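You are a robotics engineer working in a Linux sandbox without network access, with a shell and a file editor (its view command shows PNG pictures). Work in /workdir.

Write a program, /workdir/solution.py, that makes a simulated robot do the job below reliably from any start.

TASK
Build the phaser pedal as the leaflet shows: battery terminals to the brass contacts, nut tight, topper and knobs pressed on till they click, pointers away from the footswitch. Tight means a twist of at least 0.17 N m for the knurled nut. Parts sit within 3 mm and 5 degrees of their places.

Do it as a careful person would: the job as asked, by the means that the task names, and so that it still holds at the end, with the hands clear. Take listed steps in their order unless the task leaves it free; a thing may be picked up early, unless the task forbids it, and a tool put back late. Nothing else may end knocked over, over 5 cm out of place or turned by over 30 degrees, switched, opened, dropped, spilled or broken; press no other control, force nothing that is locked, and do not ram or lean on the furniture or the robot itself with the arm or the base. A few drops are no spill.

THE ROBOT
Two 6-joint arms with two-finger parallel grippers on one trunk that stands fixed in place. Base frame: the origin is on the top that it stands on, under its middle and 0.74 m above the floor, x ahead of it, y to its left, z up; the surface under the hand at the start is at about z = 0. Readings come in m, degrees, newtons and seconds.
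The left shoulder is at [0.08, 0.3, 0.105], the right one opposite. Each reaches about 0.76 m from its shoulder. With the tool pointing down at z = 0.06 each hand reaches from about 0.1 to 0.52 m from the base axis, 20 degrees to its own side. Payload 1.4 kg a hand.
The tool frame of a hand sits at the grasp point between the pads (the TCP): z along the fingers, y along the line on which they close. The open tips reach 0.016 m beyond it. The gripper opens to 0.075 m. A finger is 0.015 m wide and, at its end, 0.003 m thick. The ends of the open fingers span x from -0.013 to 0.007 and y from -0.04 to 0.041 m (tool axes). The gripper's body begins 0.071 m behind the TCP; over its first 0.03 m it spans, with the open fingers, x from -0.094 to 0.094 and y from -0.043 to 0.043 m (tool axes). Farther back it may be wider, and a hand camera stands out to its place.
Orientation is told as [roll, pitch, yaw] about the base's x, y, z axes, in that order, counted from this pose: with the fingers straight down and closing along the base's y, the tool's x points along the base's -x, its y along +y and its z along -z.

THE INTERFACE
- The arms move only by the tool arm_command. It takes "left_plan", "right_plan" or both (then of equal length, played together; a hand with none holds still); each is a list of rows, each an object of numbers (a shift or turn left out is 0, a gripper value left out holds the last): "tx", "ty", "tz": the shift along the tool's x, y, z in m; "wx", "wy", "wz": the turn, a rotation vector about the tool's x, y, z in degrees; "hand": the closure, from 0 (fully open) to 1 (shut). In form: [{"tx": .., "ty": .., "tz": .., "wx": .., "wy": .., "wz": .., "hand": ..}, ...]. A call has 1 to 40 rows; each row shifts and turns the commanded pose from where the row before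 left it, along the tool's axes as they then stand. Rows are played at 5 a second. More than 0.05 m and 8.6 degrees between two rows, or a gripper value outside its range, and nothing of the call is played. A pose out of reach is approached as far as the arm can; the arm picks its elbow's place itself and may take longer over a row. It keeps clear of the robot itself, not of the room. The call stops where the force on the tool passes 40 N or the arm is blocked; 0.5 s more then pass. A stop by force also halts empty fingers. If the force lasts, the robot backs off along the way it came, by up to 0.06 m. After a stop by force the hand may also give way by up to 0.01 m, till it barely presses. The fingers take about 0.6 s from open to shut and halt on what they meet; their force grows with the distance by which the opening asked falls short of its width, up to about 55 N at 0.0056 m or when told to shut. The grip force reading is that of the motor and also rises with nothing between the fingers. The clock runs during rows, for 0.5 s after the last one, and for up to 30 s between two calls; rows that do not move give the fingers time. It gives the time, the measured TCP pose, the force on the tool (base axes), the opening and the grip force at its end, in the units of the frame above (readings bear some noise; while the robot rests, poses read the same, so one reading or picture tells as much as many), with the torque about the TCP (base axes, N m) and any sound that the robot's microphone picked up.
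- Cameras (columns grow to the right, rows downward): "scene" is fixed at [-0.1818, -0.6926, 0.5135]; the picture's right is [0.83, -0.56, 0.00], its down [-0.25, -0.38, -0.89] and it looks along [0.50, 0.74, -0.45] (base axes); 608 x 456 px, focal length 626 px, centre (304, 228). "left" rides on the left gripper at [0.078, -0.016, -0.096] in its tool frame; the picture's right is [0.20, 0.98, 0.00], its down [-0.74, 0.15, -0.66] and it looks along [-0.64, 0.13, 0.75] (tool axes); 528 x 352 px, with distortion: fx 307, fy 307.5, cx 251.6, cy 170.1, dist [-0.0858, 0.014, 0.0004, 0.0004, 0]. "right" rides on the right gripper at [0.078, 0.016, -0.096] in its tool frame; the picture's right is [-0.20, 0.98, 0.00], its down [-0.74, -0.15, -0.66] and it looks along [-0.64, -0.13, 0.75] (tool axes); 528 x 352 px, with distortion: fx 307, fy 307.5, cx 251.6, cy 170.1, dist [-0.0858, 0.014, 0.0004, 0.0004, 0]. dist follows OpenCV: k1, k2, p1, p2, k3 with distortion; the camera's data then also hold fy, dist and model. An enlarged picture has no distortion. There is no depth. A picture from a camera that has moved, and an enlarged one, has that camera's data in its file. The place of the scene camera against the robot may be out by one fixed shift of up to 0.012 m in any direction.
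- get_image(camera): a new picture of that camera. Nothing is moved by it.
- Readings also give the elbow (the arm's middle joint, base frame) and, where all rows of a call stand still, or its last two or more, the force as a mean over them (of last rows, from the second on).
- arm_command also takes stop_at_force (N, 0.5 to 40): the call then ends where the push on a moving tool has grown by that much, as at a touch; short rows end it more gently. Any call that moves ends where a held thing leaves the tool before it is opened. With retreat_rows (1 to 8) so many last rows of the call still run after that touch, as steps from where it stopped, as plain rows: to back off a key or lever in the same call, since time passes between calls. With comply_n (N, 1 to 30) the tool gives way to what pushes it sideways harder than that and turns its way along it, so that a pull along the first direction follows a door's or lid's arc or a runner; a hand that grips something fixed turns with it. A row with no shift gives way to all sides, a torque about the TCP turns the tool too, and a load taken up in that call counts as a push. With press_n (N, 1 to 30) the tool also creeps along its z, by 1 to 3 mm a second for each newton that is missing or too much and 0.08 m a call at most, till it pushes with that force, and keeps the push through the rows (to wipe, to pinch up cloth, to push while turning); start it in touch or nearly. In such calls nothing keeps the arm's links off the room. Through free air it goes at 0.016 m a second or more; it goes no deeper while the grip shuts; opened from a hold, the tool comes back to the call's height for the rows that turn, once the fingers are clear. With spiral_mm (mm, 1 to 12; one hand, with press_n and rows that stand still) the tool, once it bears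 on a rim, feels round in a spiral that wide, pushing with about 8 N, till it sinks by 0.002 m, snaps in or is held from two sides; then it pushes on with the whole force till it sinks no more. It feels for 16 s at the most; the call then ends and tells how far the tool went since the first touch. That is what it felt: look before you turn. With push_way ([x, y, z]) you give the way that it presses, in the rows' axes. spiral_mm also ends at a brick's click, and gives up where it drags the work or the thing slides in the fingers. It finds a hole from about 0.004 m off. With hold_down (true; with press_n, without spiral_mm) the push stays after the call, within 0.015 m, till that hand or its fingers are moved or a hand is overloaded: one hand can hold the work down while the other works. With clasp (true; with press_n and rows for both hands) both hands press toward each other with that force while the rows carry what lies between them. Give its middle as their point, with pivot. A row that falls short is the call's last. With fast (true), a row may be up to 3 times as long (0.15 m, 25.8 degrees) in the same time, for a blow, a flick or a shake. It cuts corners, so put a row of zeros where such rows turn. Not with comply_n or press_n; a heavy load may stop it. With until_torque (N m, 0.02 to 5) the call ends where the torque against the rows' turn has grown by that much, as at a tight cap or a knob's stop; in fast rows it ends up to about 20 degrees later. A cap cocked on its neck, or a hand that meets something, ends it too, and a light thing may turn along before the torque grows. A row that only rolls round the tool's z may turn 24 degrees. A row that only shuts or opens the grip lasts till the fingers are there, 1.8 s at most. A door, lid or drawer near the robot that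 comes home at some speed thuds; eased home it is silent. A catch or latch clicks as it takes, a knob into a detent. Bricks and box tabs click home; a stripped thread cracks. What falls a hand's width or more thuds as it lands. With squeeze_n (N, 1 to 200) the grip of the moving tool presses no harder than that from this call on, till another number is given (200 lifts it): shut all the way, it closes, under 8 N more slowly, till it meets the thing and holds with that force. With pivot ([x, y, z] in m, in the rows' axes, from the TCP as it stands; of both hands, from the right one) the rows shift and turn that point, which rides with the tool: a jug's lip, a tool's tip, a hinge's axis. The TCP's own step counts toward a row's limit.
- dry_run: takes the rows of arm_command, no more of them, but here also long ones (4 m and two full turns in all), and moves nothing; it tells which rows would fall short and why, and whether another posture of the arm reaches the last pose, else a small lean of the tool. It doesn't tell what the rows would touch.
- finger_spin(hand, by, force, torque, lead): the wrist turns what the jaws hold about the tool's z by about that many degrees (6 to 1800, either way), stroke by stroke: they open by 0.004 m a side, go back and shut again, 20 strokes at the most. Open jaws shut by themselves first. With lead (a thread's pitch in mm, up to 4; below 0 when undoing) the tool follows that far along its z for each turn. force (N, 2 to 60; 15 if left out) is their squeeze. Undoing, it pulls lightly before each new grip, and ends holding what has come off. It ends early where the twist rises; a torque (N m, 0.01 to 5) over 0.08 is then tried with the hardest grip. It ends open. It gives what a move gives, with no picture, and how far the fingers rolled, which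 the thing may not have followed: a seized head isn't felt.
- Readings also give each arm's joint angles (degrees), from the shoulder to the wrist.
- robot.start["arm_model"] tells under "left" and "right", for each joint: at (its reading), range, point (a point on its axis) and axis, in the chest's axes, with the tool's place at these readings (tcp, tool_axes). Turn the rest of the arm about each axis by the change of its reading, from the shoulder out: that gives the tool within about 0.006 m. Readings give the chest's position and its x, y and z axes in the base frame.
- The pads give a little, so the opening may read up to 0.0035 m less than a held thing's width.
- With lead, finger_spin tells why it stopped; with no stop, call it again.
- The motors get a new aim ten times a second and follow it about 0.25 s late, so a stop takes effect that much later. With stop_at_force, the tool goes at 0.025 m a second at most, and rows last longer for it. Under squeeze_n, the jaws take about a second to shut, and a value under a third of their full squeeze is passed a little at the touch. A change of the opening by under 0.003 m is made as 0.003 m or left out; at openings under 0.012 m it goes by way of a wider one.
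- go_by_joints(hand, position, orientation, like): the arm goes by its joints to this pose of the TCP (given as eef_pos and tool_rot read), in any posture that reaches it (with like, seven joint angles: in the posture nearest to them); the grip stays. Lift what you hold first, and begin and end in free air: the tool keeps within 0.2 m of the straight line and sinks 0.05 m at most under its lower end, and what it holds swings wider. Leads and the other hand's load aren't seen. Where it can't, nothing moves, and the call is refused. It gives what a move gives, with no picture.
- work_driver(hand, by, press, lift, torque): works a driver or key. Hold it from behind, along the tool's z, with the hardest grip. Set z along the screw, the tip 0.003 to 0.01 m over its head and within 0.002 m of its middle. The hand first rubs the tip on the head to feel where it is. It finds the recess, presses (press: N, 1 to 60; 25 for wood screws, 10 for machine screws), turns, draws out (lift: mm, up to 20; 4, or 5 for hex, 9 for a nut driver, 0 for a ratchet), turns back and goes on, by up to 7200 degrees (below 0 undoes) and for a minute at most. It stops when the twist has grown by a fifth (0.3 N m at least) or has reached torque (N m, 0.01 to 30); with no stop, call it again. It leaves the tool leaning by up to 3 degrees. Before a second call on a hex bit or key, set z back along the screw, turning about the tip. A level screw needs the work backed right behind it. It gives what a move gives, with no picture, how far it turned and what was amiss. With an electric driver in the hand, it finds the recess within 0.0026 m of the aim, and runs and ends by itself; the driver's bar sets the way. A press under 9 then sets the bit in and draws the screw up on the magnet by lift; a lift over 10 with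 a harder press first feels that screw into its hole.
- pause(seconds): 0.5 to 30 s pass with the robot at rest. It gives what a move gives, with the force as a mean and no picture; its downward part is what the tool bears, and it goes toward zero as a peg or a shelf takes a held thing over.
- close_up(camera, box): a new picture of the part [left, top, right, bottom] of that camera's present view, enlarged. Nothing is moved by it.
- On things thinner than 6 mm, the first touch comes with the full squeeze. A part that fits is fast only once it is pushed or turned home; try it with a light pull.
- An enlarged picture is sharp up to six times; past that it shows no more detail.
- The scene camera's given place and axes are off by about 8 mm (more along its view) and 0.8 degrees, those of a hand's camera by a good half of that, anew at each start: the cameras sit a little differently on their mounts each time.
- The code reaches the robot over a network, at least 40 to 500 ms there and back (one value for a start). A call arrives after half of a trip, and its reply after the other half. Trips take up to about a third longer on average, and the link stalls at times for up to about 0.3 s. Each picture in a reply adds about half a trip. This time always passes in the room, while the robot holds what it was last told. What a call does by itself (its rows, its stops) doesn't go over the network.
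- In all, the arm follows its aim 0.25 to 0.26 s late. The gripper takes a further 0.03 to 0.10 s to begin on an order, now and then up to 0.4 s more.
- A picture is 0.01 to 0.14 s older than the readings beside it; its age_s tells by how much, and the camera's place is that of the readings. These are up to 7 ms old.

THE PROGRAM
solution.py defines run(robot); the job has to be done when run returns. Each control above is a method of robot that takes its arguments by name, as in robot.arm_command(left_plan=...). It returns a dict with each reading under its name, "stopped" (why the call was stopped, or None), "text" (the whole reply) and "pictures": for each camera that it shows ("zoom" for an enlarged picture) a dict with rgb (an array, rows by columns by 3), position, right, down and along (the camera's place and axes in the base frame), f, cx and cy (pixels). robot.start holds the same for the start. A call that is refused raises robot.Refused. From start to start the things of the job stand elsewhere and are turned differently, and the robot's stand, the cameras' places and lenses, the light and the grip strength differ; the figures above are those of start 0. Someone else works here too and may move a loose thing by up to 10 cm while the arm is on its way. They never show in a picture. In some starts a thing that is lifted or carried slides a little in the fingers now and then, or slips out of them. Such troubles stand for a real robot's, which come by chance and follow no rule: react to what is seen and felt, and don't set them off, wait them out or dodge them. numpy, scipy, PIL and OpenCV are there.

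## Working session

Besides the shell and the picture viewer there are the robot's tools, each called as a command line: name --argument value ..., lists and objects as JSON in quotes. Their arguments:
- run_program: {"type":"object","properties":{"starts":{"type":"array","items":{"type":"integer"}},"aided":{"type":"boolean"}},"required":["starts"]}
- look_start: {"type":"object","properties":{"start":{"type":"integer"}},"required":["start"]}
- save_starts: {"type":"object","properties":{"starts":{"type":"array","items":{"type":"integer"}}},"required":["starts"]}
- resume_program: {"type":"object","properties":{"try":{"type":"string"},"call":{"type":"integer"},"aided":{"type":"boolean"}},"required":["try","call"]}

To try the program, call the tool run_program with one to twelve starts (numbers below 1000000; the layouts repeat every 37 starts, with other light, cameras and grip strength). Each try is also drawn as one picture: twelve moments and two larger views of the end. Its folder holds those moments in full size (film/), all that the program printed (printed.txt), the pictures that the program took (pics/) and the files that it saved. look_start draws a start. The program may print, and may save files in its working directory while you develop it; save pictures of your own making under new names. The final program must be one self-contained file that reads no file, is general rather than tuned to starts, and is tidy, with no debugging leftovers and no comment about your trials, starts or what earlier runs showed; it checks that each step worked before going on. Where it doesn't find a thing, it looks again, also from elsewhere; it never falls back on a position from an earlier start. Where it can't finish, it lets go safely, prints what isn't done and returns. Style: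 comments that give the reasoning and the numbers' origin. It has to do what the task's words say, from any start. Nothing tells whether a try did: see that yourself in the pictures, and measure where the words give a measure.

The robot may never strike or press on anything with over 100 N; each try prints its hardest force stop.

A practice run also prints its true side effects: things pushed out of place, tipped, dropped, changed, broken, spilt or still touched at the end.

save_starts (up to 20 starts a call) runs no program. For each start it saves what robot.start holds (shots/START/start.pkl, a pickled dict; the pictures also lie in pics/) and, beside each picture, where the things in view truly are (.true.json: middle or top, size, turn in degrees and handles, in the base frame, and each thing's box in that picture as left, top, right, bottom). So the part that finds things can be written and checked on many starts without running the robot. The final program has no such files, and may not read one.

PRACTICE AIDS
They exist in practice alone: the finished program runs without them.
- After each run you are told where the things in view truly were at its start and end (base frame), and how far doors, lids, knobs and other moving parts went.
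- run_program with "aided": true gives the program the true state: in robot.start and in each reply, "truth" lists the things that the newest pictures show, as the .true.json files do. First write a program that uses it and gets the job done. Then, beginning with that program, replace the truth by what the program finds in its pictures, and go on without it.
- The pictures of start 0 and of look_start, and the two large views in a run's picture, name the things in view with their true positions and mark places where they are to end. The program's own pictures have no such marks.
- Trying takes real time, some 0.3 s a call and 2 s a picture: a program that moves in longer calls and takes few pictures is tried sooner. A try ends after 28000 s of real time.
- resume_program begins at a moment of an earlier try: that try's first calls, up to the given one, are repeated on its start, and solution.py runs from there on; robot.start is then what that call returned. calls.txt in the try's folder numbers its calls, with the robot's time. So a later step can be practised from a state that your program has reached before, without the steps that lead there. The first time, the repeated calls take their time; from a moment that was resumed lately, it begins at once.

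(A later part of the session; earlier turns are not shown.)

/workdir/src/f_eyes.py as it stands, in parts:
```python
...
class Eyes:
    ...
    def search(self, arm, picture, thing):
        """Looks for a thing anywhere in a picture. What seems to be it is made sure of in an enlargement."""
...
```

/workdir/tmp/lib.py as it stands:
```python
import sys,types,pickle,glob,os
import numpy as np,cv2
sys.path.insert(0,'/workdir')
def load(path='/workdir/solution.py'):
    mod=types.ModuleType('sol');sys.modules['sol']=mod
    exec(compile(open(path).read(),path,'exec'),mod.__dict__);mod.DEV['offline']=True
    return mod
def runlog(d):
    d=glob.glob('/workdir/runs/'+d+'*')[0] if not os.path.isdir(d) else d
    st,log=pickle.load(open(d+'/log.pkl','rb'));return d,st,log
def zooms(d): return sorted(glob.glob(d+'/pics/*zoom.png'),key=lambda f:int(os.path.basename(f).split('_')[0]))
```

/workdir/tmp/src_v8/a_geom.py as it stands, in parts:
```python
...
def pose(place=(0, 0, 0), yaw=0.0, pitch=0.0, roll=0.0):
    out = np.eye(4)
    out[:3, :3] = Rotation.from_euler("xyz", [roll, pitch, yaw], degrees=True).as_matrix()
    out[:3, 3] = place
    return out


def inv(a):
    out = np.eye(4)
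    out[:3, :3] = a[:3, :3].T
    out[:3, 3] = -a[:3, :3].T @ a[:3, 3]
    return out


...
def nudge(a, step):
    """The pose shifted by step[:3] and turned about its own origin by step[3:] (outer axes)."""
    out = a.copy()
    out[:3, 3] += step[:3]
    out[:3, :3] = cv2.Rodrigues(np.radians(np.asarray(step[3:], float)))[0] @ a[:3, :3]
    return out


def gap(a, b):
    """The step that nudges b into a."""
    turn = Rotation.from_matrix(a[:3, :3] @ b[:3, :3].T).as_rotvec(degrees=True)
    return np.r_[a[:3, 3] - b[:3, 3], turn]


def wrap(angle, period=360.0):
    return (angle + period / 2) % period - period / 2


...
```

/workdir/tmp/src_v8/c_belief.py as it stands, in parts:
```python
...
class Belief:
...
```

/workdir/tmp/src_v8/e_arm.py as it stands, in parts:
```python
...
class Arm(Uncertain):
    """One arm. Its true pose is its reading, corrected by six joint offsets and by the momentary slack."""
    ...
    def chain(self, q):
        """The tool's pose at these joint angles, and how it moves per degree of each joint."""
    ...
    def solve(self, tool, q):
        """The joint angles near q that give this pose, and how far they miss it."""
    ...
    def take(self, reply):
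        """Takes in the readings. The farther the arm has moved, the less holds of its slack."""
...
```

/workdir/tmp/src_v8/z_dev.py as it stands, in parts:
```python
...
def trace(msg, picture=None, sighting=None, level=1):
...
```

```bash
cd /workdir && cat runs/052_start317/trace.txt | grep -v "dry\|CHECK" | sed -n '/lowered battery/,/done circuit/p' | cut -c1-170 | head -120
```

```text
117 122.9   lowered battery to 0.0: [-0.12  0.42  1.28  0.07  0.11  0.12] F 2.7
119 124.3    see base l65 0.44/0.77 s13 len 1046 d[-1.29 -1.53 -0.65  0.03  0.   -0.16]
119 124.3    see battery l65 0.60/0.84 s1 len 166 d[-0.23  0.13  0.16  0.11 -0.05  0.07]
120 124.3      rival base 0.23 s8 -> 0.21 s3 len 660 d[ 2.8   1.52  0.09  0.31 -0.29  0.26]
120 124.3    see base r66 0.08/0.23 s8 len 680 d[ 0.82  1.07 -0.11 -0.3  -0.11 -0.55] FAILED
120 124.3   watch battery: miss [-0.08  0.92  0.98  0.11  0.03  0.16] doubt [0.1  0.2  0.34 0.3  0.26 0.21]
124 128.6    see base l67 0.52/0.73 s2 len 1035 d[ 0.14  0.2   0.93 -0.01 -0.02 -0.13]
124 128.6    see battery l67 0.61/0.84 s5 len 195 d[-0.07  0.9   1.77  0.84 -0.06 -0.19]
125 128.6      rival base 0.24 s4 -> 0.24 s2 len 917 d[-4.09 -2.73  0.31 -0.33 -0.02  1.09]
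125 128.6    see base r68 0.09/0.24 s4 len 906 d[-0.11  1.56 -0.28  0.15 -0.29  0.08] FAILED
125 128.6      rival battery 0.37 s4 -> 0.34 s6 len 154 d[ 5.95  0.03  3.53  0.24  2.48 -1.75]
125 128.6    see battery r68 0.14/0.37 s4 len 109 d[-1.08 -2.46 -3.03 -0.92  0.01  0.37] FAILED
125 128.6   watch battery: miss [-0.02  1.63  2.09  1.03 -0.12 -0.01] doubt [0.09 0.24 0.6  0.61 0.27 0.2 ]
125 128.6   TROUBLE the battery is not in its seat
129 137.9   TROUBLE no hand can take the battery as it lies
141 146.6    fingers left 0.78 s13 [-4.14  0.9   6.31 -0.09 -0.28  0.17]
141 146.6      rival base 0.69 s4 -> 0.70 s3 len 1550 d[ 0.68 -1.14  1.46 -0.31 -0.18  0.24]
141 146.6    see base l71 0.43/0.69 s4 len 1550 d[ 0.69 -1.15  1.4  -0.3  -0.18  0.25]
141 146.6    see topper l71 0.45/0.85 s1 len 53 d[-1.25 -0.19  0.7  -0.02  0.01 -0.11]
141 146.6      rival black knob 0.41 s26 -> 0.53 s8 len 123 d[13.    2.99 -0.6   0.01  0.07  3.5 ]
141 146.6      pointer black knob -86.8 0.41 -> 0.33 d[-1.68 -0.32  2.06 -0.09 -0.09  9.29]
141 146.6    see black knob l71 0.15/0.41 s26 len 126 d[-2.76 -0.08  4.08 -0.18 -0.26 -1.02] FAILED
142 146.6      rival black knob 0.11 s1 -> 0.22 s7 len 127 d[10.83  3.19  0.38 -0.02  0.03  4.79]
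142 146.6    see black knob l72 0.04/0.11 s1 len 127 d[ 0.23  0.07  0.28 -0.02 -0.05 -0.05] FAILED
142 146.6    see red knob l71 0.39/0.74 s0 len 128 d[ 0.18 -0.17 -0.23  0.06 -0.01  0.07]
142 146.6      rival cream knob 0.47 s10 -> 0.60 s11 len 130 d[ 1.95  6.91  1.37  0.02 -0.02 11.07]
142 146.6    see cream knob l71 0.17/0.47 s10 len 129 d[-2.03 -0.55  2.48 -0.05 -0.    0.1 ] FAILED
143 146.6      rival cream knob 0.26 s0 -> 0.29 s5 len 131 d[ 3.08  6.52  0.49 -0.01 -0.01 -6.5 ]
143 146.6    see cream knob l73 0.10/0.26 s0 len 131 d[ 0.04 -0.1  -0.04  0.01  0.04 -0.02] FAILED
144 146.6    found battery l74 0.47/0.80 at [240.14 -23.73   7.96] 5.0
149 153.7    see base l75 0.51/0.79 s8 len 1093 d[ 0.84  0.28 -0.38  0.36  0.    0.17]
149 153.7    see battery l75 0.57/0.81 s3 len 181 d[-0.01  0.25  0.7  -0.15  0.06 -0.13]
150 153.7      rival base 0.23 s22 -> 0.27 s13 len 906 d[-1.08  2.6  -3.65  0.74  0.58  6.5 ]
150 153.7    see base r76 0.09/0.23 s22 len 989 d[-0.2   0.69  2.01 -0.51  0.37 -0.  ] FAILED
150 153.7      rival battery 0.35 s3 -> 0.38 s1 len 116 d[ 0.47 -1.22 -0.82 -3.06  0.66 -1.69]
150 153.7    see battery r76 0.13/0.35 s3 len 121 d[-0.75 -1.26 -0.01 -0.56 -0.29  0.27] FAILED
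150 153.7   watch battery: miss [-0.42  1.43  1.42 -0.2  -0.16 -0.12] doubt [0.23 0.29 0.56 0.14 0.15 0.15]
150 153.7  done battery [-0.42  1.43  1.42 -0.2  -0.16 -0.12]
151 153.7   grip circuit board 0 0 14 hold 0
154 157.6    fingers left 0.82 s6 [-4.16  0.91  6.32 -0.09 -0.26  0.17]
154 157.6    see circuit board l77 0.46/0.78 s3 len 812 d[-0.37  1.03 -0.67 -0.1   0.06  0.06]
155 157.6    see circuit board l78 0.52/0.79 s2 len 800 d[ 0.18 -0.08 -0.45 -0.    0.02  0.06]
155 157.6   pick circuit board: miss [ -0.86   3.13 -77.17] F 0.6
157 159.5    see circuit board l79 0.53/0.81 s2 len 825 d[ 0.01 -0.04 -0.52 -0.04  0.08  0.14]
157 159.5   pick circuit board: miss [  0.11   0.69 -44.73] F 0.7
159 161.6    see circuit board l80 0.52/0.81 s0 len 839 d[-0.16 -0.03 -0.04  0.02 -0.   -0.  ]
159 161.6   pick circuit board: miss [0.31 0.32 2.17] F 0.2
161 163.1    see circuit board l81 0.48/0.79 s8 len 842 d[-0.43 -0.72  0.14  0.06  0.01 -0.14]
161 163.1   pick circuit board: miss [-0.23 -0.07  1.74] F -0.6
163 164.8    see circuit board l82 0.52/0.81 s1 len 842 d[ 0.14  0.13 -0.26  0.05 -0.02 -0.09]
163 164.8   pick circuit board: miss [-1.75  0.94  0.08] F -0.2
165 166.3    see circuit board l83 0.51/0.80 s2 len 843 d[ 0.05  0.31  0.07 -0.05  0.04  0.07]
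165 166.3   pick circuit board: miss [ 0.06  0.49 -0.85] F -1.0
166 168.2       arm_command squeeze_n=25.0 F[0.3 0.4 1.1] M[0.   0.04 0.  ] w45.4 None | 
166 168.2   gripped circuit board: opening 45.4
167 168.2    see circuit board l84 0.50/0.79 s1 len 787 d[-0.3   0.35  0.16  0.02 -0.11  0.17]
167 168.2   held circuit board: [-1.25  0.02  0.74 -0.03 -0.12 -0.15]
170 172.2      rival base 0.23 s14 -> 0.27 s38 len 744 d[ 7.08 -4.67 -6.   -0.59 -1.03  4.5 ]
170 172.2    see base r85 0.07/0.23 s14 len 756 d[ 0.02 -0.79  0.24 -0.04 -0.09 -1.21] FAILED
170 172.2    see circuit board r85 0.18/0.33 s23 len 562 d[-2.38 -0.34 -1.17  1.88  0.99  0.16] FAILED
171 172.2    see circuit board l86 0.50/0.78 s1 len 787 d[-0.03 -0.02  0.09 -0.06  0.07 -0.02]
171 172.2   watch circuit board: miss [ 0.79 -1.3  62.16 -0.4  -0.08 -0.36] doubt [1.04 1.09 0.95 0.29 0.28 0.31]
171 172.2   TROUBLE the pedal is no longer where it was
173 172.2    found base r88 0.34/0.72 at [284.02 -41.86   1.24] 0.9
173 172.2   standby 380 -28 12 20 [  97.57 -155.77  174.78]
179 178.4    see base r89 0.17/0.37 s9 len 535 d[-1.27  2.56 -1.13  0.21  0.68  0.16] FAILED
179 178.4    see circuit board r89 0.15/0.30 s12 len 531 d[-0.06  1.36 -0.19 -0.13  1.09 -0.5 ] FAILED
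180 178.4    see base l90 0.12/0.30 s14 len 86 d[ 4.24 -2.78 -3.08 -0.25 -0.39  0.27] FAILED
180 178.4    see circuit board l90 0.48/0.78 s0 len 785 d[ 0.03  0.01 -0.04 -0.01  0.01  0.02]
180 178.4   watch circuit board: miss [ 0.61 -0.93 64.25 -2.36 -1.9   0.36] doubt [2.29 2.31 1.06 0.31 0.31 0.44]
180 178.4   TROUBLE the pedal is no longer where it was
182 178.4    found base r92 0.39/0.74 at [280.5  -28.64   1.64] 2.7
185 182.7    see base r93 0.12/0.30 s11 len 532 d[ 0.61  0.82 -0.69  0.02  0.18 -0.14] FAILED
185 182.7    see circuit board r93 0.42/0.64 s31 len 514 d[ 2.36 -0.82 -1.02  1.28  0.59 -1.3 ]
186 182.7    see base l94 0.09/0.28 s11 len 81 d[ 3.1   1.74 -1.13  0.05 -0.18 -0.09] FAILED
186 182.7    see circuit board l94 0.49/0.78 s1 len 785 d[-0.03 -0.02  0.02 -0.04 -0.    0.  ]
186 182.7   watch circuit board: miss [ 1.49 -0.58 60.64 -0.8  -1.   -1.23] doubt [0.89 0.6  0.47 0.17 0.16 0.19]
186 182.7   TROUBLE the pedal is no longer where it was
188 182.7    found base r96 0.43/0.73 at [263.83 -19.04   1.56] 4.9
188 182.7   standby 380 -28 12 0 [  85.97 -144.76  176.22]
194 188.8    see base r97 0.07/0.26 s15 len 564 d[-2.24 -1.3   0.66  0.   -0.19 -0.29] FAILED
194 188.8    see circuit board r97 0.16/0.35 s10 len 530 d[ 1.46  1.95 -0.27 -0.34  0.06 -0.23] FAILED
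195 188.8    see base l98 0.16/0.76 s8 len 214 d[-1.52 -2.17  0.22 -0.21 -0.16  0.03]
195 188.8    see circuit board l98 0.49/0.78 s0 len 787 d[ 0.02  0.01 -0.02 -0.01 -0.01 -0.  ]
195 188.8   watch circuit board: miss [ 2.57  0.95 60.62 -0.06 -0.15  0.  ] doubt [0.26 0.26 0.39 0.17 0.18 0.14]
197 191.0    see base r99 0.08/0.27 s16 len 509 d[ 0.43 -0.95  1.81  0.55 -0.23 -0.54] FAILED
197 191.0    see circuit board r99 0.11/0.29 s4 len 575 d[-0.8   1.5   1.34 -0.16 -0.14  0.35] FAILED
198 191.0    see base l100 0.21/0.84 s4 len 185 d[-0.6  -0.74 -0.16 -0.22  0.    0.03]
198 191.0    see circuit board l100 0.50/0.78 s1 len 785 d[-0.01 -0.   -0.   -0.02 -0.03 -0.01]
198 191.0   watch circuit board: miss [ 1.53  0.64 23.19 -0.19 -0.42  0.02] doubt [0.16 0.15 0.34 0.17 0.2  0.13]
200 192.8    see base r101 0.07/0.26 s1 len 443 d[-0.15  0.84  0.63  0.16  0.09  0.02] FAILED
200 192.8    see circuit board r101 0.12/0.31 s3 len 580 d[-1.26  1.53 -1.16  0.02  0.28  0.1 ] FAILED
201 192.8    see base l102 0.22/0.82 s3 len 188 d[-0.49 -0.4  -0.16 -0.07  0.05 -0.  ]
201 192.8    see circuit board l102 0.50/0.79 s1 len 786 d[-0.01 -0.01 -0.   -0.   -0.02 -0.  ]
201 192.8   watch circuit board: miss [ 0.61  0.32 14.71 -0.29 -0.39 -0.05] doubt [0.13 0.13 0.31 0.16 0.2  0.12]
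203 194.7    see base r103 0.08/0.26 s5 len 405 d[0.39 1.27 0.01 0.23 0.28 0.02] FAILED
203 194.7    see circuit board r103 0.11/0.30 s6 len 585 d[-1.73  1.33 -0.71 -0.27  0.37  0.29] FAILED
204 194.7    see base l104 0.24/0.79 s1 len 191 d[ 0.04 -0.23 -0.05 -0.1   0.09  0.01]
204 194.7    see circuit board l104 0.49/0.79 s1 len 786 d[-0.02 -0.01  0.01 -0.   -0.01  0.  ]
204 194.7   watch circuit board: miss [ 0.45  0.47 11.7  -0.36 -0.48 -0.04] doubt [0.12 0.12 0.29 0.16 0.2  0.11]
205 197.7   lowered circuit board to 0.0: [-0.02 -0.24 -0.06 -0.1  -0.09  0.  ] F 1.0
207 199.2    see base r105 0.09/0.30 s3 len 325 d[ 1.05 -0.46  0.51  0.08 -0.1   0.36] FAILED
207 199.2    see circuit board r105 0.16/0.30 s15 len 572 d[ 1.82  3.17 -0.35  1.55 -0.73  0.52] FAILED
208 199.2    see base l106 0.27/0.82 s11 len 235 d[ 0.32  0.18 -1.49 -0.27  0.1  -0.04]
208 199.2    see circuit board l106 0.51/0.78 s0 len 778 d[-0.02 -0.09  0.13 -0.19  0.   -0.1 ]
208 199.2   watch circuit board: miss [ 0.31 -0.04  0.58  0.29 -0.39 -0.04] doubt [0.15 0.12 0.31 0.21 0.23 0.17]
212 203.5    see base r107 0.08/0.27 s5 len 381 d[ 1.01 -0.48 -0.12  0.27  0.3   0.16] FAILED
212 203.5      rival circuit board 0.29 s2 -> 0.30 s4 len 602 d[ 2.3   1.92 -3.42  0.79  1.39 -2.78]
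212 203.5    see circuit board r107 0.14/0.29 s2 len 645 d[ 1.05  0.08 -0.55 -0.29 -0.62 -1.75] FAILED
213 203.5    see base l108 0.25/0.82 s3 len 218 d[-0.42  0.04  1.16 -0.09 -0.01  0.42]
213 203.5    see circuit board l108 0.52/0.79 s0 len 789 d[ 0.01  0.01 -0.22 -0.02  0.07 -0.09]
213 203.5   watch circuit board: miss [ 0.34 -0.05  0.32  0.32 -0.31 -0.13] doubt [0.2  0.13 0.47 0.22 0.24 0.17]
213 203.5  done circuit board [ 0.34 -0.05  0.32  0.32 -0.31 -0.13]
```

```bash
cd /workdir && cat runs/052_start317/trace.txt | grep -v "dry\|CHECK" | sed -n '1,75p' | cut -c1-170
```

```text
  2   3.0    fingers left 0.80 s2 [-4.05  0.14  5.93 -0.09 -0.23 -0.19]
  3   3.0    found circuit board l2 0.47/0.80 at [263.39 208.79  12.74] -3.4
  4   3.0    found battery l3 0.55/0.77 at [359.59 237.46   5.41] -2.4
  5   3.0    found first jack l4 0.50/0.78 at [245.65 287.13   5.11] -2.3
  6   3.0    found second jack l5 0.50/0.76 at [300.9  284.04   5.08] -2.3
  8  12.7    fingers left 0.77 s3 [-3.81  0.61  5.88 -0.   -0.28 -0.03]
  9  12.7    found base l7 0.45/0.75 at [246.08 -33.98   1.51] 2.1
 11  16.9    fingers left 0.79 s2 [-3.78  0.5   6.05 -0.01 -0.36 -0.07]
 11  16.9    see first jack l8 0.43/0.77 s2 len 185 d[ 0.71  2.41 -0.75  0.31 -0.14  0.11]
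 11  16.9      rival second jack 0.68 s4 -> 0.70 s2 len 183 d[ 1.16  0.8  -1.08  0.27  0.02  2.34]
 11  16.9    see second jack l8 0.39/0.68 s4 len 183 d[ 1.46  1.05 -1.5   0.25 -0.11  0.39]
 11  16.9    see battery l8 0.50/0.80 s8 len 248 d[ 2.69  0.41 -1.82 -0.01 -0.23 -0.03]
 11  16.9    see circuit board l8 0.45/0.74 s6 len 871 d[-0.6  -0.53  1.59 -0.21  0.26 -0.01]
 13  20.3    fingers right 0.81 s4 [ 4.61  3.52  6.84 -0.47  0.04  0.37]
 13  20.3    see base r9 0.43/0.75 s5 len 1625 d[-13.15  -3.82 -10.96  -2.19   3.93   1.76]
 14  20.3    found nut r10 0.51/0.82 at [ 239.77 -207.35    4.41] 2.0
 15  20.3    found topper r11 0.62/0.86 at [ 270.32 -250.24    5.61] 1.2
 16  20.3    found black knob r12 0.51/0.81 at [ 359.74 -203.23    5.23] 1.6
 17  20.3    found red knob r13 0.56/0.81 at [ 330.49 -248.24    6.  ] 1.7
 18  20.3    found cream knob r14 0.51/0.77 at [ 299.22 -205.61    6.35] 1.9
 20  26.0    fingers right 0.80 s0 [ 4.79  3.37  7.11 -0.57 -0.13  0.4 ]
 20  26.0      rival base 0.75 s27 -> 0.76 s17 len 1689 d[10.39 -1.37  5.96  0.9   0.29 -0.29]
 20  26.0    see base r15 0.28/0.75 s27 len 1688 d[10.41 -1.34  5.91  0.99  0.21 -0.31]
 20  26.0    see battery r15 0.42/0.75 s7 len 142 d[ 3.94 -1.55  2.15  0.19 -0.16 -0.34]
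 20  26.0    see nut r15 0.53/0.83 s13 len 139 d[ 0.74 -0.9   1.95 -0.2  -0.01  0.24]
 20  26.0    see black knob r15 0.41/0.83 s4 len 149 d[ 0.78  0.07 -1.63  0.06  0.12  0.23]
 20  26.0    see cream knob r15 0.43/0.75 s2 len 163 d[ 1.28 -0.07 -1.12  0.1   0.06  0.8 ]
 21  26.0    found shell r16 0.57/0.85 at [ 303.63 -136.33    5.57] 2.8
 21  26.0   standby 430 -28 12 35 [  49.87 -179.64  197.42]
 25  31.6   grip first jack -90 0 14 hold 0
 28  36.0    fingers left 0.72 s48 [-3.89  0.94  6.32  0.15 -0.45 -0.  ]
 28  36.0      rival base 0.73 s21 -> 0.73 s19 len 1005 d[-1.9   1.3  -2.55  0.    1.5   0.62]
 28  36.0    see base l17 0.40/0.73 s21 len 991 d[-1.66 -0.31 -3.05  0.07  1.58  0.11]
 28  36.0    see first jack l17 0.49/0.78 s8 len 144 d[ 0.67 -0.9   1.58  0.12 -0.33 -0.14]
 28  36.0    see second jack l17 0.46/0.75 s5 len 152 d[-0.81 -0.42  1.87  0.01 -0.16 -0.24]
 28  36.0    see battery l17 0.51/0.82 s12 len 260 d[ 0.57  1.22  0.81  0.01 -0.27  0.35]
 28  36.0    see circuit board l17 0.43/0.78 s5 len 564 d[ 0.3   0.52 -0.59 -0.1  -0.06 -0.03]
 28  36.0    see shell l17 0.09/0.72 s98 len 141 d[ 3.46  0.97 -5.93  0.28 -0.11  0.11] FAILED
 29  36.0    see shell l18 0.01/0.09 s0 len 129 d[ 0.15  0.    0.1  -0.01 -0.04  0.01] FAILED
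 30  36.0    see first jack l19 0.58/0.84 s4 len 146 d[-0.14  0.07  0.23 -0.23  0.16 -0.29]
 30  36.0   pick first jack: miss [  2.69  -1.15 -73.67] F 1.6
 32  38.8    see first jack l20 0.54/0.81 s4 len 143 d[-0.31 -0.85 -0.03 -0.29  0.18 -0.15]
 32  38.8   pick first jack: miss [  1.25  -1.11 -17.41] F -1.0
 34  40.2    see first jack l21 0.53/0.81 s2 len 141 d[ 0.17 -0.39 -0.14 -0.2   0.01 -0.09]
 34  40.2   pick first jack: miss [ 3.66 -2.08  1.99] F 0.8
 36  41.7    see first jack l22 0.52/0.82 s2 len 141 d[-0.34  0.16 -0.27 -0.12  0.08 -0.05]
 36  41.7   pick first jack: miss [ 0.97 -0.52  1.55] F -0.3
 38  43.2    see first jack l23 0.54/0.82 s1 len 142 d[ 0.01 -0.37 -0.04 -0.08  0.08 -0.04]
 38  43.2   pick first jack: miss [ 0.57 -0.31  0.66] F -0.4
 39  45.0       arm_command squeeze_n=25.0 F[-0.2  0.4  0.4] M[ 0.01 -0.01  0.01] w15.4 None | 
 39  45.0   gripped first jack: opening 15.4
 40  45.0    see first jack l24 0.49/0.79 s3 len 83 d[-0.47 -0.81  0.05 -0.2  -0.26  0.32]
 40  45.0   held first jack: [-0.21  0.09 -0.25 -0.1  -0.31 -0.3 ]
 43  50.2    see base l25 0.51/0.80 s9 len 1355 d[ 0.48 -1.22  2.61  0.31 -0.31  0.05]
 43  50.2    see first jack l25 0.54/0.85 s0 len 81 d[ 0.02 -0.11 -0.17  0.01  0.07 -0.04]
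 44  50.2      rival base 0.23 s20 -> 0.29 s9 len 1198 d[ 1.83 -6.02 -5.65 -0.77  0.04 -1.01]
 44  50.2    see base r26 0.08/0.23 s20 len 1209 d[ 6.26 -0.5  -4.64 -0.11  0.21 -0.37] FAILED
 44  50.2    see first jack r26 0.16/0.43 s8 len 98 d[-2.15  4.57  4.3   0.76  0.08  0.09] FAILED
 44  50.2   watch first jack: miss [-0.19 -1.27 79.29 -3.04 -0.63 -0.32] doubt [0.2  0.31 0.46 0.24 0.39 0.29]
 46  52.9    see base l27 0.54/0.79 s3 len 1068 d[ 0.78 -0.15  0.2   0.17  0.13 -0.04]
 46  52.9    see first jack l27 0.54/0.83 s0 len 81 d[-0.02 -0.07 -0.1  -0.02  0.12 -0.01]
 47  52.9      rival base 0.25 s6 -> 0.27 s6 len 1006 d[-0.52 -0.54 -4.73 -0.57  0.59 -0.46]
 47  52.9    see base r28 0.09/0.25 s6 len 999 d[-1.51 -2.61 -0.23 -0.07  0.5  -0.24] FAILED
 47  52.9    see first jack r28 0.15/0.28 s1 len 113 d[-2.54  1.06 -0.82 -0.04  0.22  0.29] FAILED
 47  52.9   watch first jack: miss [-1.8   1.48 15.1  -0.12  0.23 -0.05] doubt [0.1  0.23 0.37 0.21 0.33 0.24]
 49  54.7    see base l29 0.53/0.80 s2 len 993 d[-0.17 -0.34 -0.04  0.07  0.03 -0.04]
 49  54.7    see first jack l29 0.55/0.84 s0 len 81 d[ 0.   -0.03 -0.05 -0.01  0.01  0.01]
 50  54.7      rival base 0.23 s16 -> 0.26 s21 len 1000 d[-6.54 -4.14 -0.4  -1.38  0.09 -2.96]
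 50  54.7    see base r30 0.09/0.23 s16 len 1000 d[ 2.85  2.58 -3.53 -0.16  0.21  0.02] FAILED
 50  54.7    see first jack r30 0.16/0.31 s1 len 106 d[-0.78 -0.83 -0.18 -0.23 -0.05  0.17] FAILED
 50  54.7   watch first jack: miss [-0.54  0.05 12.51 -0.07  0.02 -0.02] doubt [0.09 0.21 0.34 0.18 0.29 0.21]
 52  56.6    see base l31 0.52/0.80 s4 len 951 d[0.11 0.62 0.18 0.05 0.11 0.01]
 52  56.6    see first jack l31 0.54/0.84 s0 len 82 d[ 0.03 -0.05 -0.07 -0.   -0.04  0.  ]
 53  56.6      rival base 0.23 s8 -> 0.24 s4 len 977 d[ 3.59  1.55 -3.53 -0.24  0.39  3.4 ]
 53  56.6    see base r32 0.08/0.23 s8 len 964 d[-1.29 -2.04  0.81 -0.43 -0.07  0.5 ] FAILED
```

```bash
cd /workdir && cat runs/052_start317/trace.txt | grep -v "dry\|CHECK" | sed -n '/done circuit/,/done shell/p' | cut -c1-170 | head -70; cat src/c_belief.py
```

```text
213 203.5  done circuit board [ 0.34 -0.05  0.32  0.32 -0.31 -0.13]
226 216.9    fingers right 0.75 s66 [ 3.36  1.63  4.64 -1.61  1.18  0.29]
226 216.9      rival base 0.72 s12 -> 0.72 s10 len 950 d[-1.62 -0.47  1.77 -0.59 -0.16 -0.15]
226 216.9    see base r112 0.42/0.72 s12 len 950 d[-1.63 -0.57  1.82 -0.62 -0.14 -0.16]
226 216.9    see nut r112 0.38/0.84 s2 len 45 d[-0.13  1.22 -0.2   0.04  0.   -0.08]
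226 216.9    see topper r112 0.60/0.85 s6 len 95 d[ 1.33 -0.05 -1.69  0.07  0.08  0.25]
226 216.9    see red knob r112 0.46/0.81 s0 len 153 d[ 0.13  0.05 -0.26  0.02 -0.03 -0.12]
227 216.9    found shell r113 0.48/0.71 at [ 258.35 -138.42    5.65] 3.0
227 216.9   standby 430 -28 12 0 [ 58.76 142.19 202.03]
231 222.5   grip shell 0 0 14 hold 0
234 224.8    fingers right 0.73 s53 [ 3.5   2.03  4.98 -1.43  1.02  0.37]
234 224.8    see base r114 0.33/0.72 s14 len 545 d[-0.73  2.05  1.    0.49 -0.27  0.38]
234 224.8      rival shell 0.53 s16 -> 0.54 s5 len 448 d[-0.05 -0.4  -0.85  0.01  0.27 -0.36]
234 224.8    see shell r114 0.34/0.53 s16 len 448 d[-0.12 -0.33 -0.63  0.19  0.42 -0.22] FAILED
235 224.8      rival shell 0.55 s16 -> 0.54 s7 len 446 d[ 0.21 -0.51 -1.01 -0.03  0.32 -0.28]
235 224.8    see shell r115 0.35/0.55 s16 len 447 d[ 0.06 -0.39 -0.86  0.15  0.36 -0.23] FAILED
235 224.8    see nut r114 0.56/0.82 s4 len 160 d[-0.59  0.06 -0.62  0.13 -0.02 -0.05]
235 224.8    see topper r114 0.57/0.84 s1 len 104 d[ 0.19 -0.04 -0.45  0.1  -0.02 -0.01]
237 224.8    found black knob r117 0.51/0.73 at [ 369.46 -191.81    5.53] 1.9
239 224.8    found cream knob r119 0.52/0.77 at [ 308.55 -194.25    6.69] 2.7
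239 224.8   TROUBLE the shell or its neighbour is no longer where it was
251 239.4    fingers right 0.74 s29 [ 3.75  2.34  5.39 -1.28  0.78  0.4 ]
251 239.4      rival base 0.72 s4 -> 0.71 s3 len 934 d[ 0.87  0.93  0.53 -0.22 -0.33 -0.04]
251 239.4    see base r122 0.42/0.72 s4 len 939 d[ 0.85  0.85  0.68 -0.15 -0.37 -0.03]
251 239.4    see nut r122 0.56/0.82 s0 len 165 d[ 0.18  0.03 -0.04 -0.02  0.05 -0.21]
251 239.4    see topper r122 0.57/0.84 s2 len 108 d[-0.07 -0.25  0.25 -0.11  0.01 -0.01]
251 239.4    see black knob r122 0.42/0.80 s3 len 114 d[-0.57  0.49  0.04  0.03  0.04  0.09]
251 239.4    see red knob r122 0.43/0.81 s0 len 149 d[ 0.16 -0.02 -0.18 -0.01 -0.    0.33]
251 239.4    see cream knob r122 0.44/0.76 s1 len 145 d[ 0.29 -0.31 -0.74  0.07  0.07 -0.55]
254 243.8    fingers right 0.77 s36 [ 3.83  2.39  5.53 -1.23  0.7   0.39]
254 243.8      rival base 0.64 s17 -> 0.65 s8 len 954 d[ 2.54 -3.69 -2.23 -0.7  -0.33  0.28]
254 243.8    see base r123 0.32/0.64 s17 len 954 d[ 2.39 -3.25 -2.67 -0.85 -0.38  0.07]
254 243.8    see nut r123 0.51/0.78 s4 len 107 d[-0.59  0.51  0.21 -0.08  0.03 -0.2 ]
254 243.8    see black knob r123 0.37/0.80 s15 len 86 d[ 0.71 -0.19  1.81 -0.44 -0.24  0.73]
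254 243.8      pointer cream knob 3.7 0.82 -> 0.82 d[-0.02  0.06  0.24 -0.05 -0.06 -0.05]
254 243.8    see cream knob r123 0.52/0.82 s4 len 108 d[ 0.01  0.13  0.31 -0.08 -0.1   0.71]
255 243.8    found shell r124 0.54/0.85 at [ 305.97 -136.07    6.02] 2.6
259 250.1   grip shell 0 0 14 hold 0
262 254.7    fingers right 0.74 s15 [ 4.19  2.92  6.22 -0.95  0.34  0.45]
262 254.7    see base r125 0.22/0.72 s7 len 235 d[ 1.39  0.52 -0.56  0.09 -0.2   0.39]
262 254.7    see shell r125 0.55/0.86 s30 len 447 d[-1.68 -0.7  -0.15  0.59 -0.27 -0.41]
262 254.7    see nut r125 0.58/0.84 s5 len 102 d[-0.44  0.24 -0.37  0.   -0.04 -0.28]
262 254.7    see topper r125 0.58/0.85 s1 len 110 d[-0.06 -0.06 -0.02  0.05 -0.01  0.37]
262 254.7    see black knob r125 0.37/0.77 s1 len 144 d[ 0.14  0.    0.08 -0.04 -0.    0.35]
262 254.7      pointer red knob -4.6 0.83 -> 0.83 d[-0.1   0.01  0.07 -0.04  0.04 -0.12]
262 254.7    see red knob r125 0.44/0.83 s0 len 151 d[-0.12 -0.01  0.13 -0.04  0.   -0.28]
262 254.7    see cream knob r125 0.45/0.76 s7 len 152 d[-0.16 -0.2   0.26  0.17 -0.03  0.14]
263 254.7    see shell r126 0.63/0.86 s1 len 449 d[ 0.01 -0.06 -0.    0.02 -0.03  0.07]
263 254.7   pick shell: miss [ -2.28  -0.97 -69.86] F -0.3
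265 257.0    see shell r127 0.57/0.86 s4 len 443 d[ 0.13  1.05 -0.02  0.13 -0.07  0.07]
265 257.0   pick shell: miss [ -0.02   1.18 -33.84] F -0.2
267 258.7    see shell r128 0.58/0.85 s1 len 459 d[-0.05  0.48 -0.09  0.12  0.02  0.07]
267 258.7   pick shell: miss [-1.78 -0.   -0.57] F 0.7
269 260.1    see shell r129 0.53/0.85 s10 len 462 d[-1.01  0.34  0.22 -0.01  0.09  0.1 ]
269 260.1   pick shell: miss [-1.15 -0.02  0.24] F -1.8
270 262.0       arm_command squeeze_n=25.0 F[-0.1 -1.1 -0.2] M[-0.03 -0.01 -0.02] w57.8 None | 
270 262.0   gripped shell: opening 57.8
271 262.0    see shell r130 0.58/0.85 s1 len 393 d[ 0.47  0.08  0.04  0.18 -0.02 -0.06]
271 262.0   held shell: [ 0.58 -0.15 -0.63  0.04 -0.17  0.01]
274 265.0      rival shell 0.41 s51 -> 0.85 s4 len 398 d[ 0.91  0.46 -5.81  0.85 -1.65 -0.  ] SWITCH
274 265.0    see shell r131 0.50/0.85 s4 len 398 d[ 0.91  0.46 -5.81  0.85 -1.65 -0.  ]
275 265.0    see circuit board l132 0.38/0.76 s10 len 601 d[ 0.9  -3.03  3.6  -0.63  0.18  0.11]
275 265.0    see base l132 0.44/0.80 s17 len 825 d[ 0.68 -0.37  0.45  0.35  0.06  0.23]
275 265.0    see shell l132 0.45/0.81 s19 len 563 d[ 0.83 -2.66 -2.57 -0.8  -0.02  0.06]
275 265.0   watch shell: miss [ 3.78 -2.08 70.89 -0.12 -1.99 -0.03] doubt [0.47 0.38 0.32 0.15 0.13 0.13]
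277 267.2    see shell r133 0.61/0.84 s2 len 398 d[-0.07  0.08  0.13  0.18  0.02  0.01]
278 267.2      rival circuit board 0.73 s5 -> 0.80 s10 len 127 d[  0.73  -0.27   3.71 -10.92  -1.14   1.32]
278 267.2    see circuit board l134 0.32/0.73 s5 len 129 d[-0.04  0.08  0.13  0.01  0.13  0.23]
278 267.2    see base l134 0.47/0.80 s4 len 696 d[-0.23  0.24  0.12  0.16 -0.    0.1 ]
278 267.2    see shell l134 0.47/0.82 s13 len 565 d[-0.18 -1.79 -0.47 -0.27  0.12  0.12]
from a_geom import *


# ---------------------------------------------------------------------------------------------
# What is believed about the arms, the cameras and the things: one Kalman filter for all of it.
# Since the errors are tied together, a part's place as seen from a hand is known much better
# than the place of either, and every picture also calibrates the arm that took it.
# ---------------------------------------------------------------------------------------------

class Belief:
    def __init__(self):
        self.cov = np.zeros((0, 0))
        self.owners = []

    def claim(self, spread, correct):
        """Adds six unknowns with these standard deviations; correct(step) applies a change to them."""
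        slot = slice(len(self.cov), len(self.cov) + 6)
        self.cov = np.pad(self.cov, (0, 6))
        self.owners.append((slot, correct))
        self.fade(slot, 0, spread)
        return slot

    def fade(self, slot, kept, spread):
        """Keeps a share of what is known of six unknowns and adds fresh doubt."""
        self.cov[slot] *= kept
        self.cov[:, slot] *= kept
        self.cov[slot, slot] += np.diag(np.square(spread))

    def learn(self, rates, sureness, miss):
        """Takes in a fitted pose. miss() is the step still wanting to it, sureness the fit's information."""
        tied = self.cov @ rates.T
        doubt = rates @ tied
        for _ in range(3):      # repeated, because turns of a few degrees are not quite linear
            step = tied @ np.linalg.solve(doubt + 1e-9 * np.eye(len(doubt)), miss())
            for slot, correct in self.owners:
                correct(step[slot])
        self.cov -= tied @ np.linalg.solve(np.eye(len(doubt)) + sureness @ doubt, sureness) @ tied.T
        self.cov = (self.cov + self.cov.T) / 2


def lever(arm):
    """How a step of a body shows at a point that lies by arm from its origin."""
    out = np.eye(6)
    out[:3, 3:] = np.radians(np.cross(np.eye(3), arm)).T
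    return out


class Uncertain:
    """Something with a pose(), and with rates() that tell how this changes with each unknown of the belief."""

    def rates_from(self, other):
        """The rates of its pose as another sees it."""
        return self.rates() - lever(self.pose()[:3, 3] - other.pose()[:3, 3]) @ other.rates()

    def doubt_from(self, other):
        rates = self.rates_from(other)
        return rates @ self.belief.cov @ rates.T


class Frame(Uncertain):
    """Something that stands free or rides on a parent."""

    def __init__(self, belief, parent, local, spread):
        self.belief, self.parent, self.local = belief, parent, local
        self.slot = belief.claim(spread, self.correct)

    def correct(self, step):
        self.local = nudge(self.local, step)

    def pose(self):
        return self.local if self.parent is None else self.parent.pose() @ self.local

    def rates(self):
        if self.parent is None:
            out = np.zeros((6, len(self.belief.cov)))
            out[:, self.slot] = np.eye(6)
            return out
        on = self.parent.pose()
        out = lever(on[:3, :3] @ self.local[:3, 3]) @ self.parent.rates()
        out[:, self.slot] += np.kron(np.eye(2), on[:3, :3])
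        return out

    def put(self, parent, local, spread):
        """Starts afresh from a new pose."""
        self.parent, self.local = parent, local
        self.belief.fade(self.slot, 0, spread)

    def hand_to(self, parent, spread):
        """Stays where it is, give or take the spread, but rides on another parent from now on."""
        before, now = self.rates(), self.pose()
        self.parent, self.local = parent, now if parent is None else inv(parent.pose()) @ now
        after = self.rates()
        own = after[:, self.slot].copy()
        after[:, self.slot] = 0
        change = np.eye(len(self.belief.cov))
        change[self.slot] = own.T @ (before - after)
        self.belief.cov = change @ self.belief.cov @ change.T
        self.loosen(spread)

    def loosen(self, spread):
        self.belief.fade(self.slot, 1, spread)
```

```bash
cd /workdir/tmp && cat ov.py && python3 ov.py 052_start317 9,15,26,88,89,92,93,96,97 3 520
```

```text
"""ov.py RUN pics(comma) [cols] [width]: overlays of the fits"""
from lib import *
d,st,log=runlog(sys.argv[1]);Z=zooms(d);ims=[];cols=int(sys.argv[3]) if len(sys.argv)>3 else 3;W=int(sys.argv[4]) if len(sys.argv)>4 else 528
first=min(e[3]['zoom']['number'] for e in log if e[0]=='call' and e[1]=='close_up');n=sum(1 for e in log if e[0]=='call' and e[1]=='close_up');Z=Z[-n:]
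for k in map(int,sys.argv[2].split(',')):
    im=cv2.imread(Z[k-first]);sc=W/im.shape[1];im=cv2.resize(im,(W,int(W*2/3)),interpolation=cv2.INTER_CUBIC);im=np.clip(255*(im/255.)**0.7,0,255).astype('u1')
    fits={}
    for e in log:
        if e[0]=='fit' and e[1]==k: fits[e[2].split(str(k))[0]]=e
    if not os.environ.get('BARE'):
      for j,e in enumerate(fits.values()):
        for u in (e[5]+.5)*sc-.5: cv2.circle(im,tuple(np.round(u*4).astype(int)),3,(0,0,255) if 'FAILED' in e[2] else [(0,255,0),(255,255,0),(255,0,255)][j%3],-1,cv2.LINE_AA,2)
    im=im[::-1,::-1].copy();cv2.putText(im,str(k),(5,18),0,0.55,(0,255,255),1);ims.append(im)
while len(ims)%cols: ims.append(ims[0]*0)
cv2.imwrite('/workdir/tmp/a.png',np.vstack([np.hstack(ims[i:i+cols]) for i in range(0,len(ims),cols)]))
```

View /workdir/tmp/a.png

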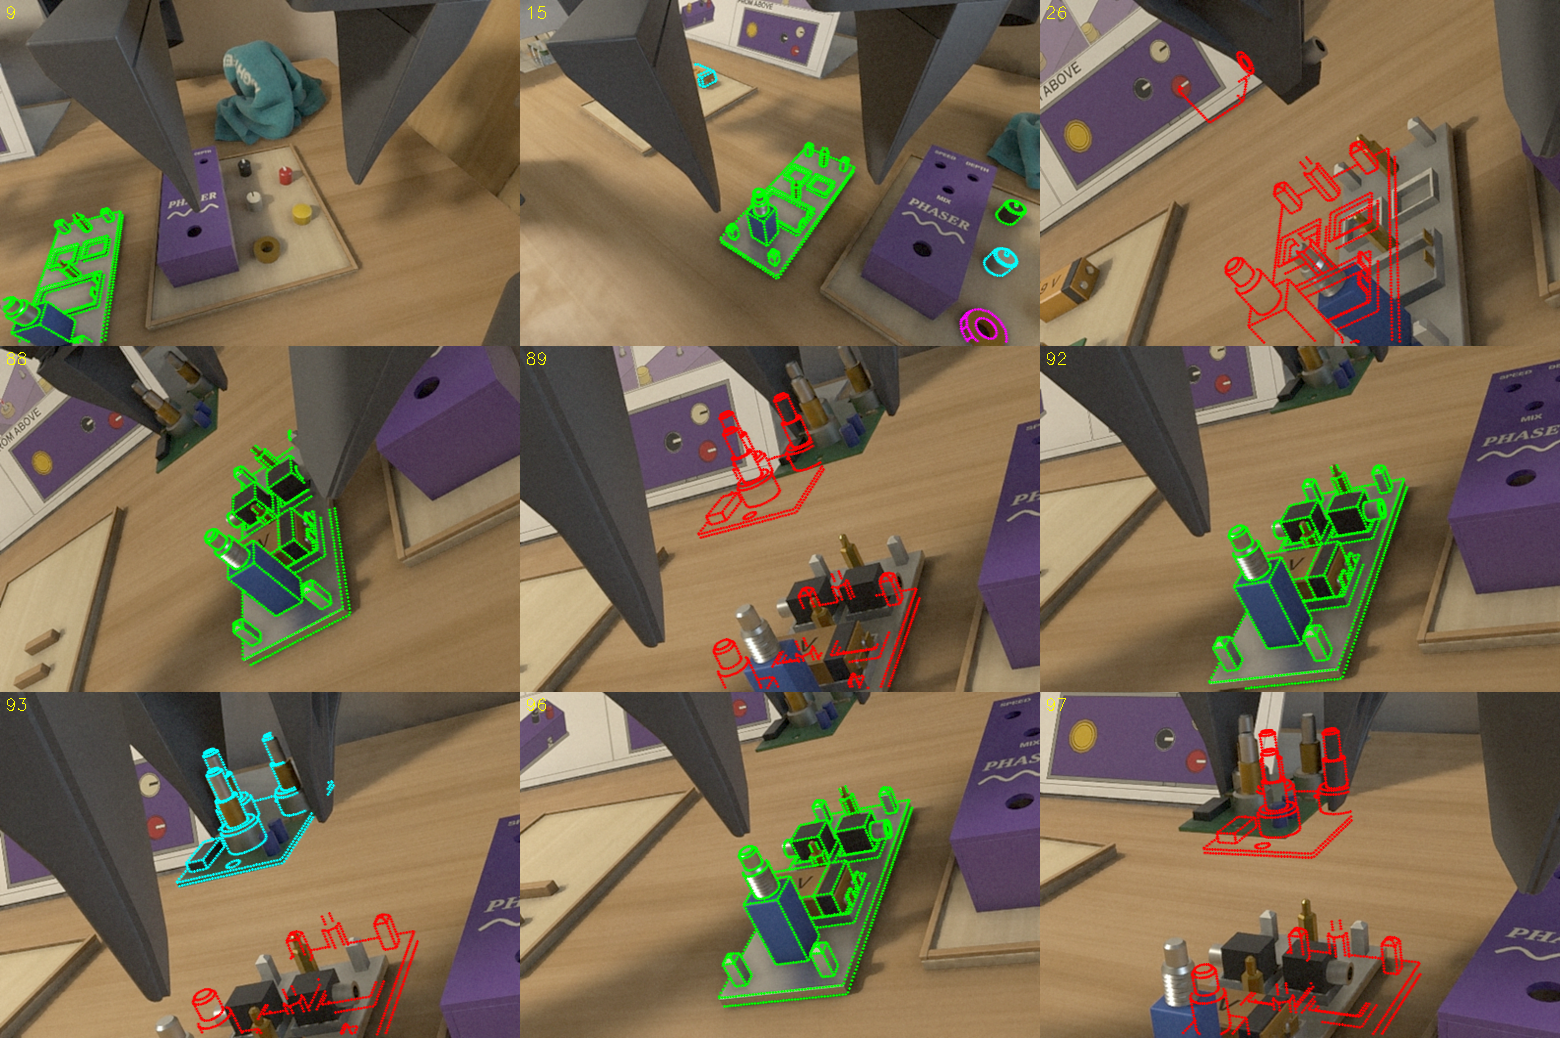

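```bash
cd /workdir && cat src/z_dev.py | sed -n 1,105p
```

```text
# development harness
import pickle, os, time, io, traceback
np.set_printoptions(precision=2, suppress=True, linewidth=220)
DEV = dict(calls=0, pics=0, t=0.0, log=[], level=1, ov={}, truth={})
NM = {'pedal base': 'base', 'pedal jack': 'jack', 'block battery': 'battery', 'phaser circuit board': 'board', 'pedal shell': 'shell', 'knurled nut': 'nut', 'footswitch topper': 'topper', 'pointer knob': 'knob'}


def trace(msg, picture=None, sighting=None, level=1):
    if level <= DEV['level']:
        line = f"{DEV['calls']:3d} {DEV['t']:5.1f} {msg}"
        if not DEV.get('offline'):
            with open('trace.txt', 'a') as f:
                print(line, file=f)
        if DEV.get('offline') or not msg.startswith((' ', 'CHECK')):
            print(line, flush=True)
    if picture is not None and not DEV.get('offline'):
        DEV['log'].append(('fit', picture.number, msg, sighting.camera, sighting.at, sighting.outline(3.0).pixels.astype(np.float32), [k for k, v in globals().items() if isinstance(v, Kind) and v.shape is sighting.shape][:1], [(None if not isinstance(s, Shape) else ([k for k, v in globals().items() if isinstance(v, Kind) and v.shape is s] or [float(np.ptp(np.vstack(s.solids[:1] + s.solids[4:5])[:, 1]) - 12.84)])[0], a, g) for s, a, g in sighting.screens]))


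class Recorder:
    def __init__(self, robot):
        self.robot, self.start, self.Refused = robot, robot.start, robot.Refused

    def __getattr__(self, name):
        def call(**k):
            try:
                r = getattr(self.robot, name)(**k)
            except self.robot.Refused as e:
                trace(f'REFUSED {name} {e}')
                raise
            DEV['calls'] += 1
            DEV['t'] = r.get('time_s', DEV['t'])
            lite = {a: b for a, b in r.items() if a != 'pictures'}
            if name == 'close_up':
                DEV['pics'] += 1
                r['pictures']['zoom']['number'] = DEV['pics']
                lite['zoom'] = {a: b for a, b in r['pictures']['zoom'].items() if a != 'rgb'}
            elif name != 'dry_run':
                extra = [l for l in r['text'].split('\n') if l.strip() and not l.startswith(('time_s', 'left_', 'right_', 'chest')) and 'joints allow' not in l]
                opts = ' '.join(f'{a}={b}' for a, b in k.items() if not a.endswith('_plan') and a != 'push_way')
                side = k.get('hand') or ('left' if 'left_plan' in k else 'right')
                if opts or r['stopped'] or extra or DEV['level'] > 1:
                    trace(f"      {name} {opts} F{np.array(r[side + '_force'])} M{np.array(r[side + '_moment'])} w{1000 * r[side + '_gripper_width']:.1f} {r['stopped']} | {' '.join(extra)[:400]}")
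            for t in r.get('truth') or []:
                if t['name'] in NM:
                    DEV['truth'].setdefault(DEV['calls'], []).append(t)
            DEV['log'].append(('call', name, k, lite))
            return r
        return call


class Pk(pickle.Pickler):
    def persistent_id(self, o):
        if isinstance(o, Recorder):
            return 'ROBOT'
        if isinstance(o, (type, Kind)):
            for k, v in globals().items():
                if v is o:
                    return k


def checkpoint(job, name):
    trace(f'CHECKPOINT {name} at call {DEV["calls"]}')
    if not DEV.get('offline'):
        with open(f'ck{DEV["calls"]}.pkl', 'wb') as f:
            Pk(f).dump((job, name, DEV['calls']))


def restore(robot, path):
    class Up(pickle.Unpickler):
        def persistent_load(self, k):
            return robot if k == 'ROBOT' else globals()[k]
    job, name, DEV['calls'] = Up(open(path, 'rb')).load()
    return job


def show_truth(*names):
    if DEV['truth']:
        k = max(DEV['truth'])
        trace('TRUTH ' + ' | '.join(f"{NM[t['name']]} {np.array(t['centre']) * 1000} z{t['foot_top_z'][0] * 1000:.0f} y{t['yaw']:.0f} t{t['tilt']}" + ''.join(f' {a}={b}' for a, b in t.items() if a not in ('name', 'centre', 'size', 'yaw', 'tilt', 'foot_top_z', 'box')) for t in DEV['truth'][k] if not names or NM[t['name']] in names))


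final_run = run


def run(robot):
    t0 = time.time()
    robot = Recorder(robot)
    try:
        main(robot)
    except Exception:
        print(traceback.format_exc())
    finally:
        print('real', time.time() - t0, 'cpu', time.process_time())
        if not DEV.get('offline'):
            pickle.dump((robot.start, DEV['log']), open('log.pkl', 'wb'))


def truth(*names):
    t = DEV['truth'].get(max(DEV['truth'])) if DEV['truth'] else []
    return ' '.join(f"{NM[x['name']]} {np.array(x['centre']) * 1000} z{x['foot_top_z'][0] * 1000:.0f}-{x['foot_top_z'][1] * 1000:.0f} y{x['yaw']:.0f} t{x['tilt']}" for x in t if NM[x['name']] in names)


def extra(r):
    return ' '.join(l[:100] for l in r['text'].split('\n') if l.strip() and not l.startswith(('time_s', 'left_', 'right_', 'chest')) and 'joints allow' not in l)
```

```bash
cd /workdir/tmp && cat > jerr.py <<'EOF'
"""jerr.py RUN side bx by yaw: true joint errors from the fits of the base"""
from lib import *
S=load();d,st,log=runlog(sys.argv[1]);side=sys.argv[2]
TB=S.pose((float(sys.argv[3]),float(sys.argv[4]),1.5),float(sys.argv[5]))
class R: start=st
arm=S.Arm(R,S.Belief(),side)
m=[e[2] for e in log if e[0]=='fit']
import re
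tr=open(d+'/trace.txt').read()
mount=S.nudge(arm.told_mount,np.array(re.findall(f'fingers {side} .*\[(.*)\]',tr)[1].split(),float))
last=None;lastq=None;hist=[]
for e in log:
    if e[0]=='call' and e[1]=='arm_command' and side+'_plan' in e[2]:
        arm.take(e[3]);hist.append(arm.q.copy())
    if e[0]=='fit' and f' base {side[0]}' in e[2] and 'FAILED' not in e[2]:
        if lastq is not None and np.abs(arm.q-lastq).max()<0.5: continue
        ln=re.search(r'len (\d+)',e[2])
        if ln and int(ln.group(1))<500: continue
        lastq=arm.q.copy()
        cam=TB@S.inv(S.inv(e[3])@e[4]);tool=cam@S.inv(mount)
        q,_=arm.solve(tool,arm.q)
        print(f'{e[1]:4d}',np.round(arm.q).astype(int),' err',S.wrap(q-arm.q),' tool',S.gap(tool,arm.chain(arm.q)[0]), 'dir',np.sign(np.round(hist[-1]-hist[-2])).astype(int) if len(hist)>1 else '')
EOF
python3 jerr.py 052_start317 right 252 -27 3 | cut -c1-200 | head -40
```

```text
   9 [ 29 -22 115  84  91  28]  err [ 1.94 -3.56  1.86 -2.51  0.38  4.15]  tool [-1.18  6.9  -0.43  2.11 -3.76 -2.23] dir 
  15 [56  5 96 81 90  6]  err [ 2.96 -1.86  1.84 -3.5   0.91  4.82]  tool [-8.32 12.88 -2.    2.53 -2.63 -1.87] dir [ 1  1 -1 -1 -1 -1]
  88 [109 -63 125  82 115  83]  err [34.83  5.2  -2.26  5.58 19.16 31.36]  tool [-31.18  19.69  22.41   8.6    3.97   2.83] dir [ 1 -1  1  0  1  1]
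  92 [ 69 -47 126  80 100  44]  err [15.98 -0.89 -0.86 -0.98  5.22 15.  ]  tool [-20.82  19.99   9.49   6.1   -0.52   0.47] dir [-1  1  1 -1 -1 -1]
 112 [ 31   0 105  72  87  -3]  err [ 1.7  -3.03  2.84 -4.1   0.73  3.37]  tool [-0.66  8.66 -1.1   1.83 -3.75 -1.72] dir [ 1  1 -1 -1 -1  1]
 114 [ 32   5 104  76  88  29]  err [ 1.55 -3.25  3.23 -4.38  0.56  3.63]  tool [-0.5   8.23 -3.04  1.7  -4.03 -2.05] dir [ 1  1 -1  1  1  1]
 122 [ 37  -8 113  72  88  -2]  err [ 2.38 -2.73  1.95 -3.17  0.9   4.22]  tool [-2.4   9.92 -0.11  2.02 -3.35 -1.9 ] dir [ 1  1 -1 -1  0  1]
 123 [ 35  -5 109  78  81 -74]  err [ 3.07 -3.25  2.28 -3.73  1.22  4.93]  tool [-3.93  9.4   2.06  1.44 -3.88 -1.83] dir [-1  1 -1  1 -1 -1]/workdir/tmp/jerr.py:10: SyntaxWarning: invalid escape sequence '\['
  mount=S.nudge(arm.told_mount,np.array(re.findall(f'fingers {side} .*\[(.*)\]',tr)[1].split(),float))
```

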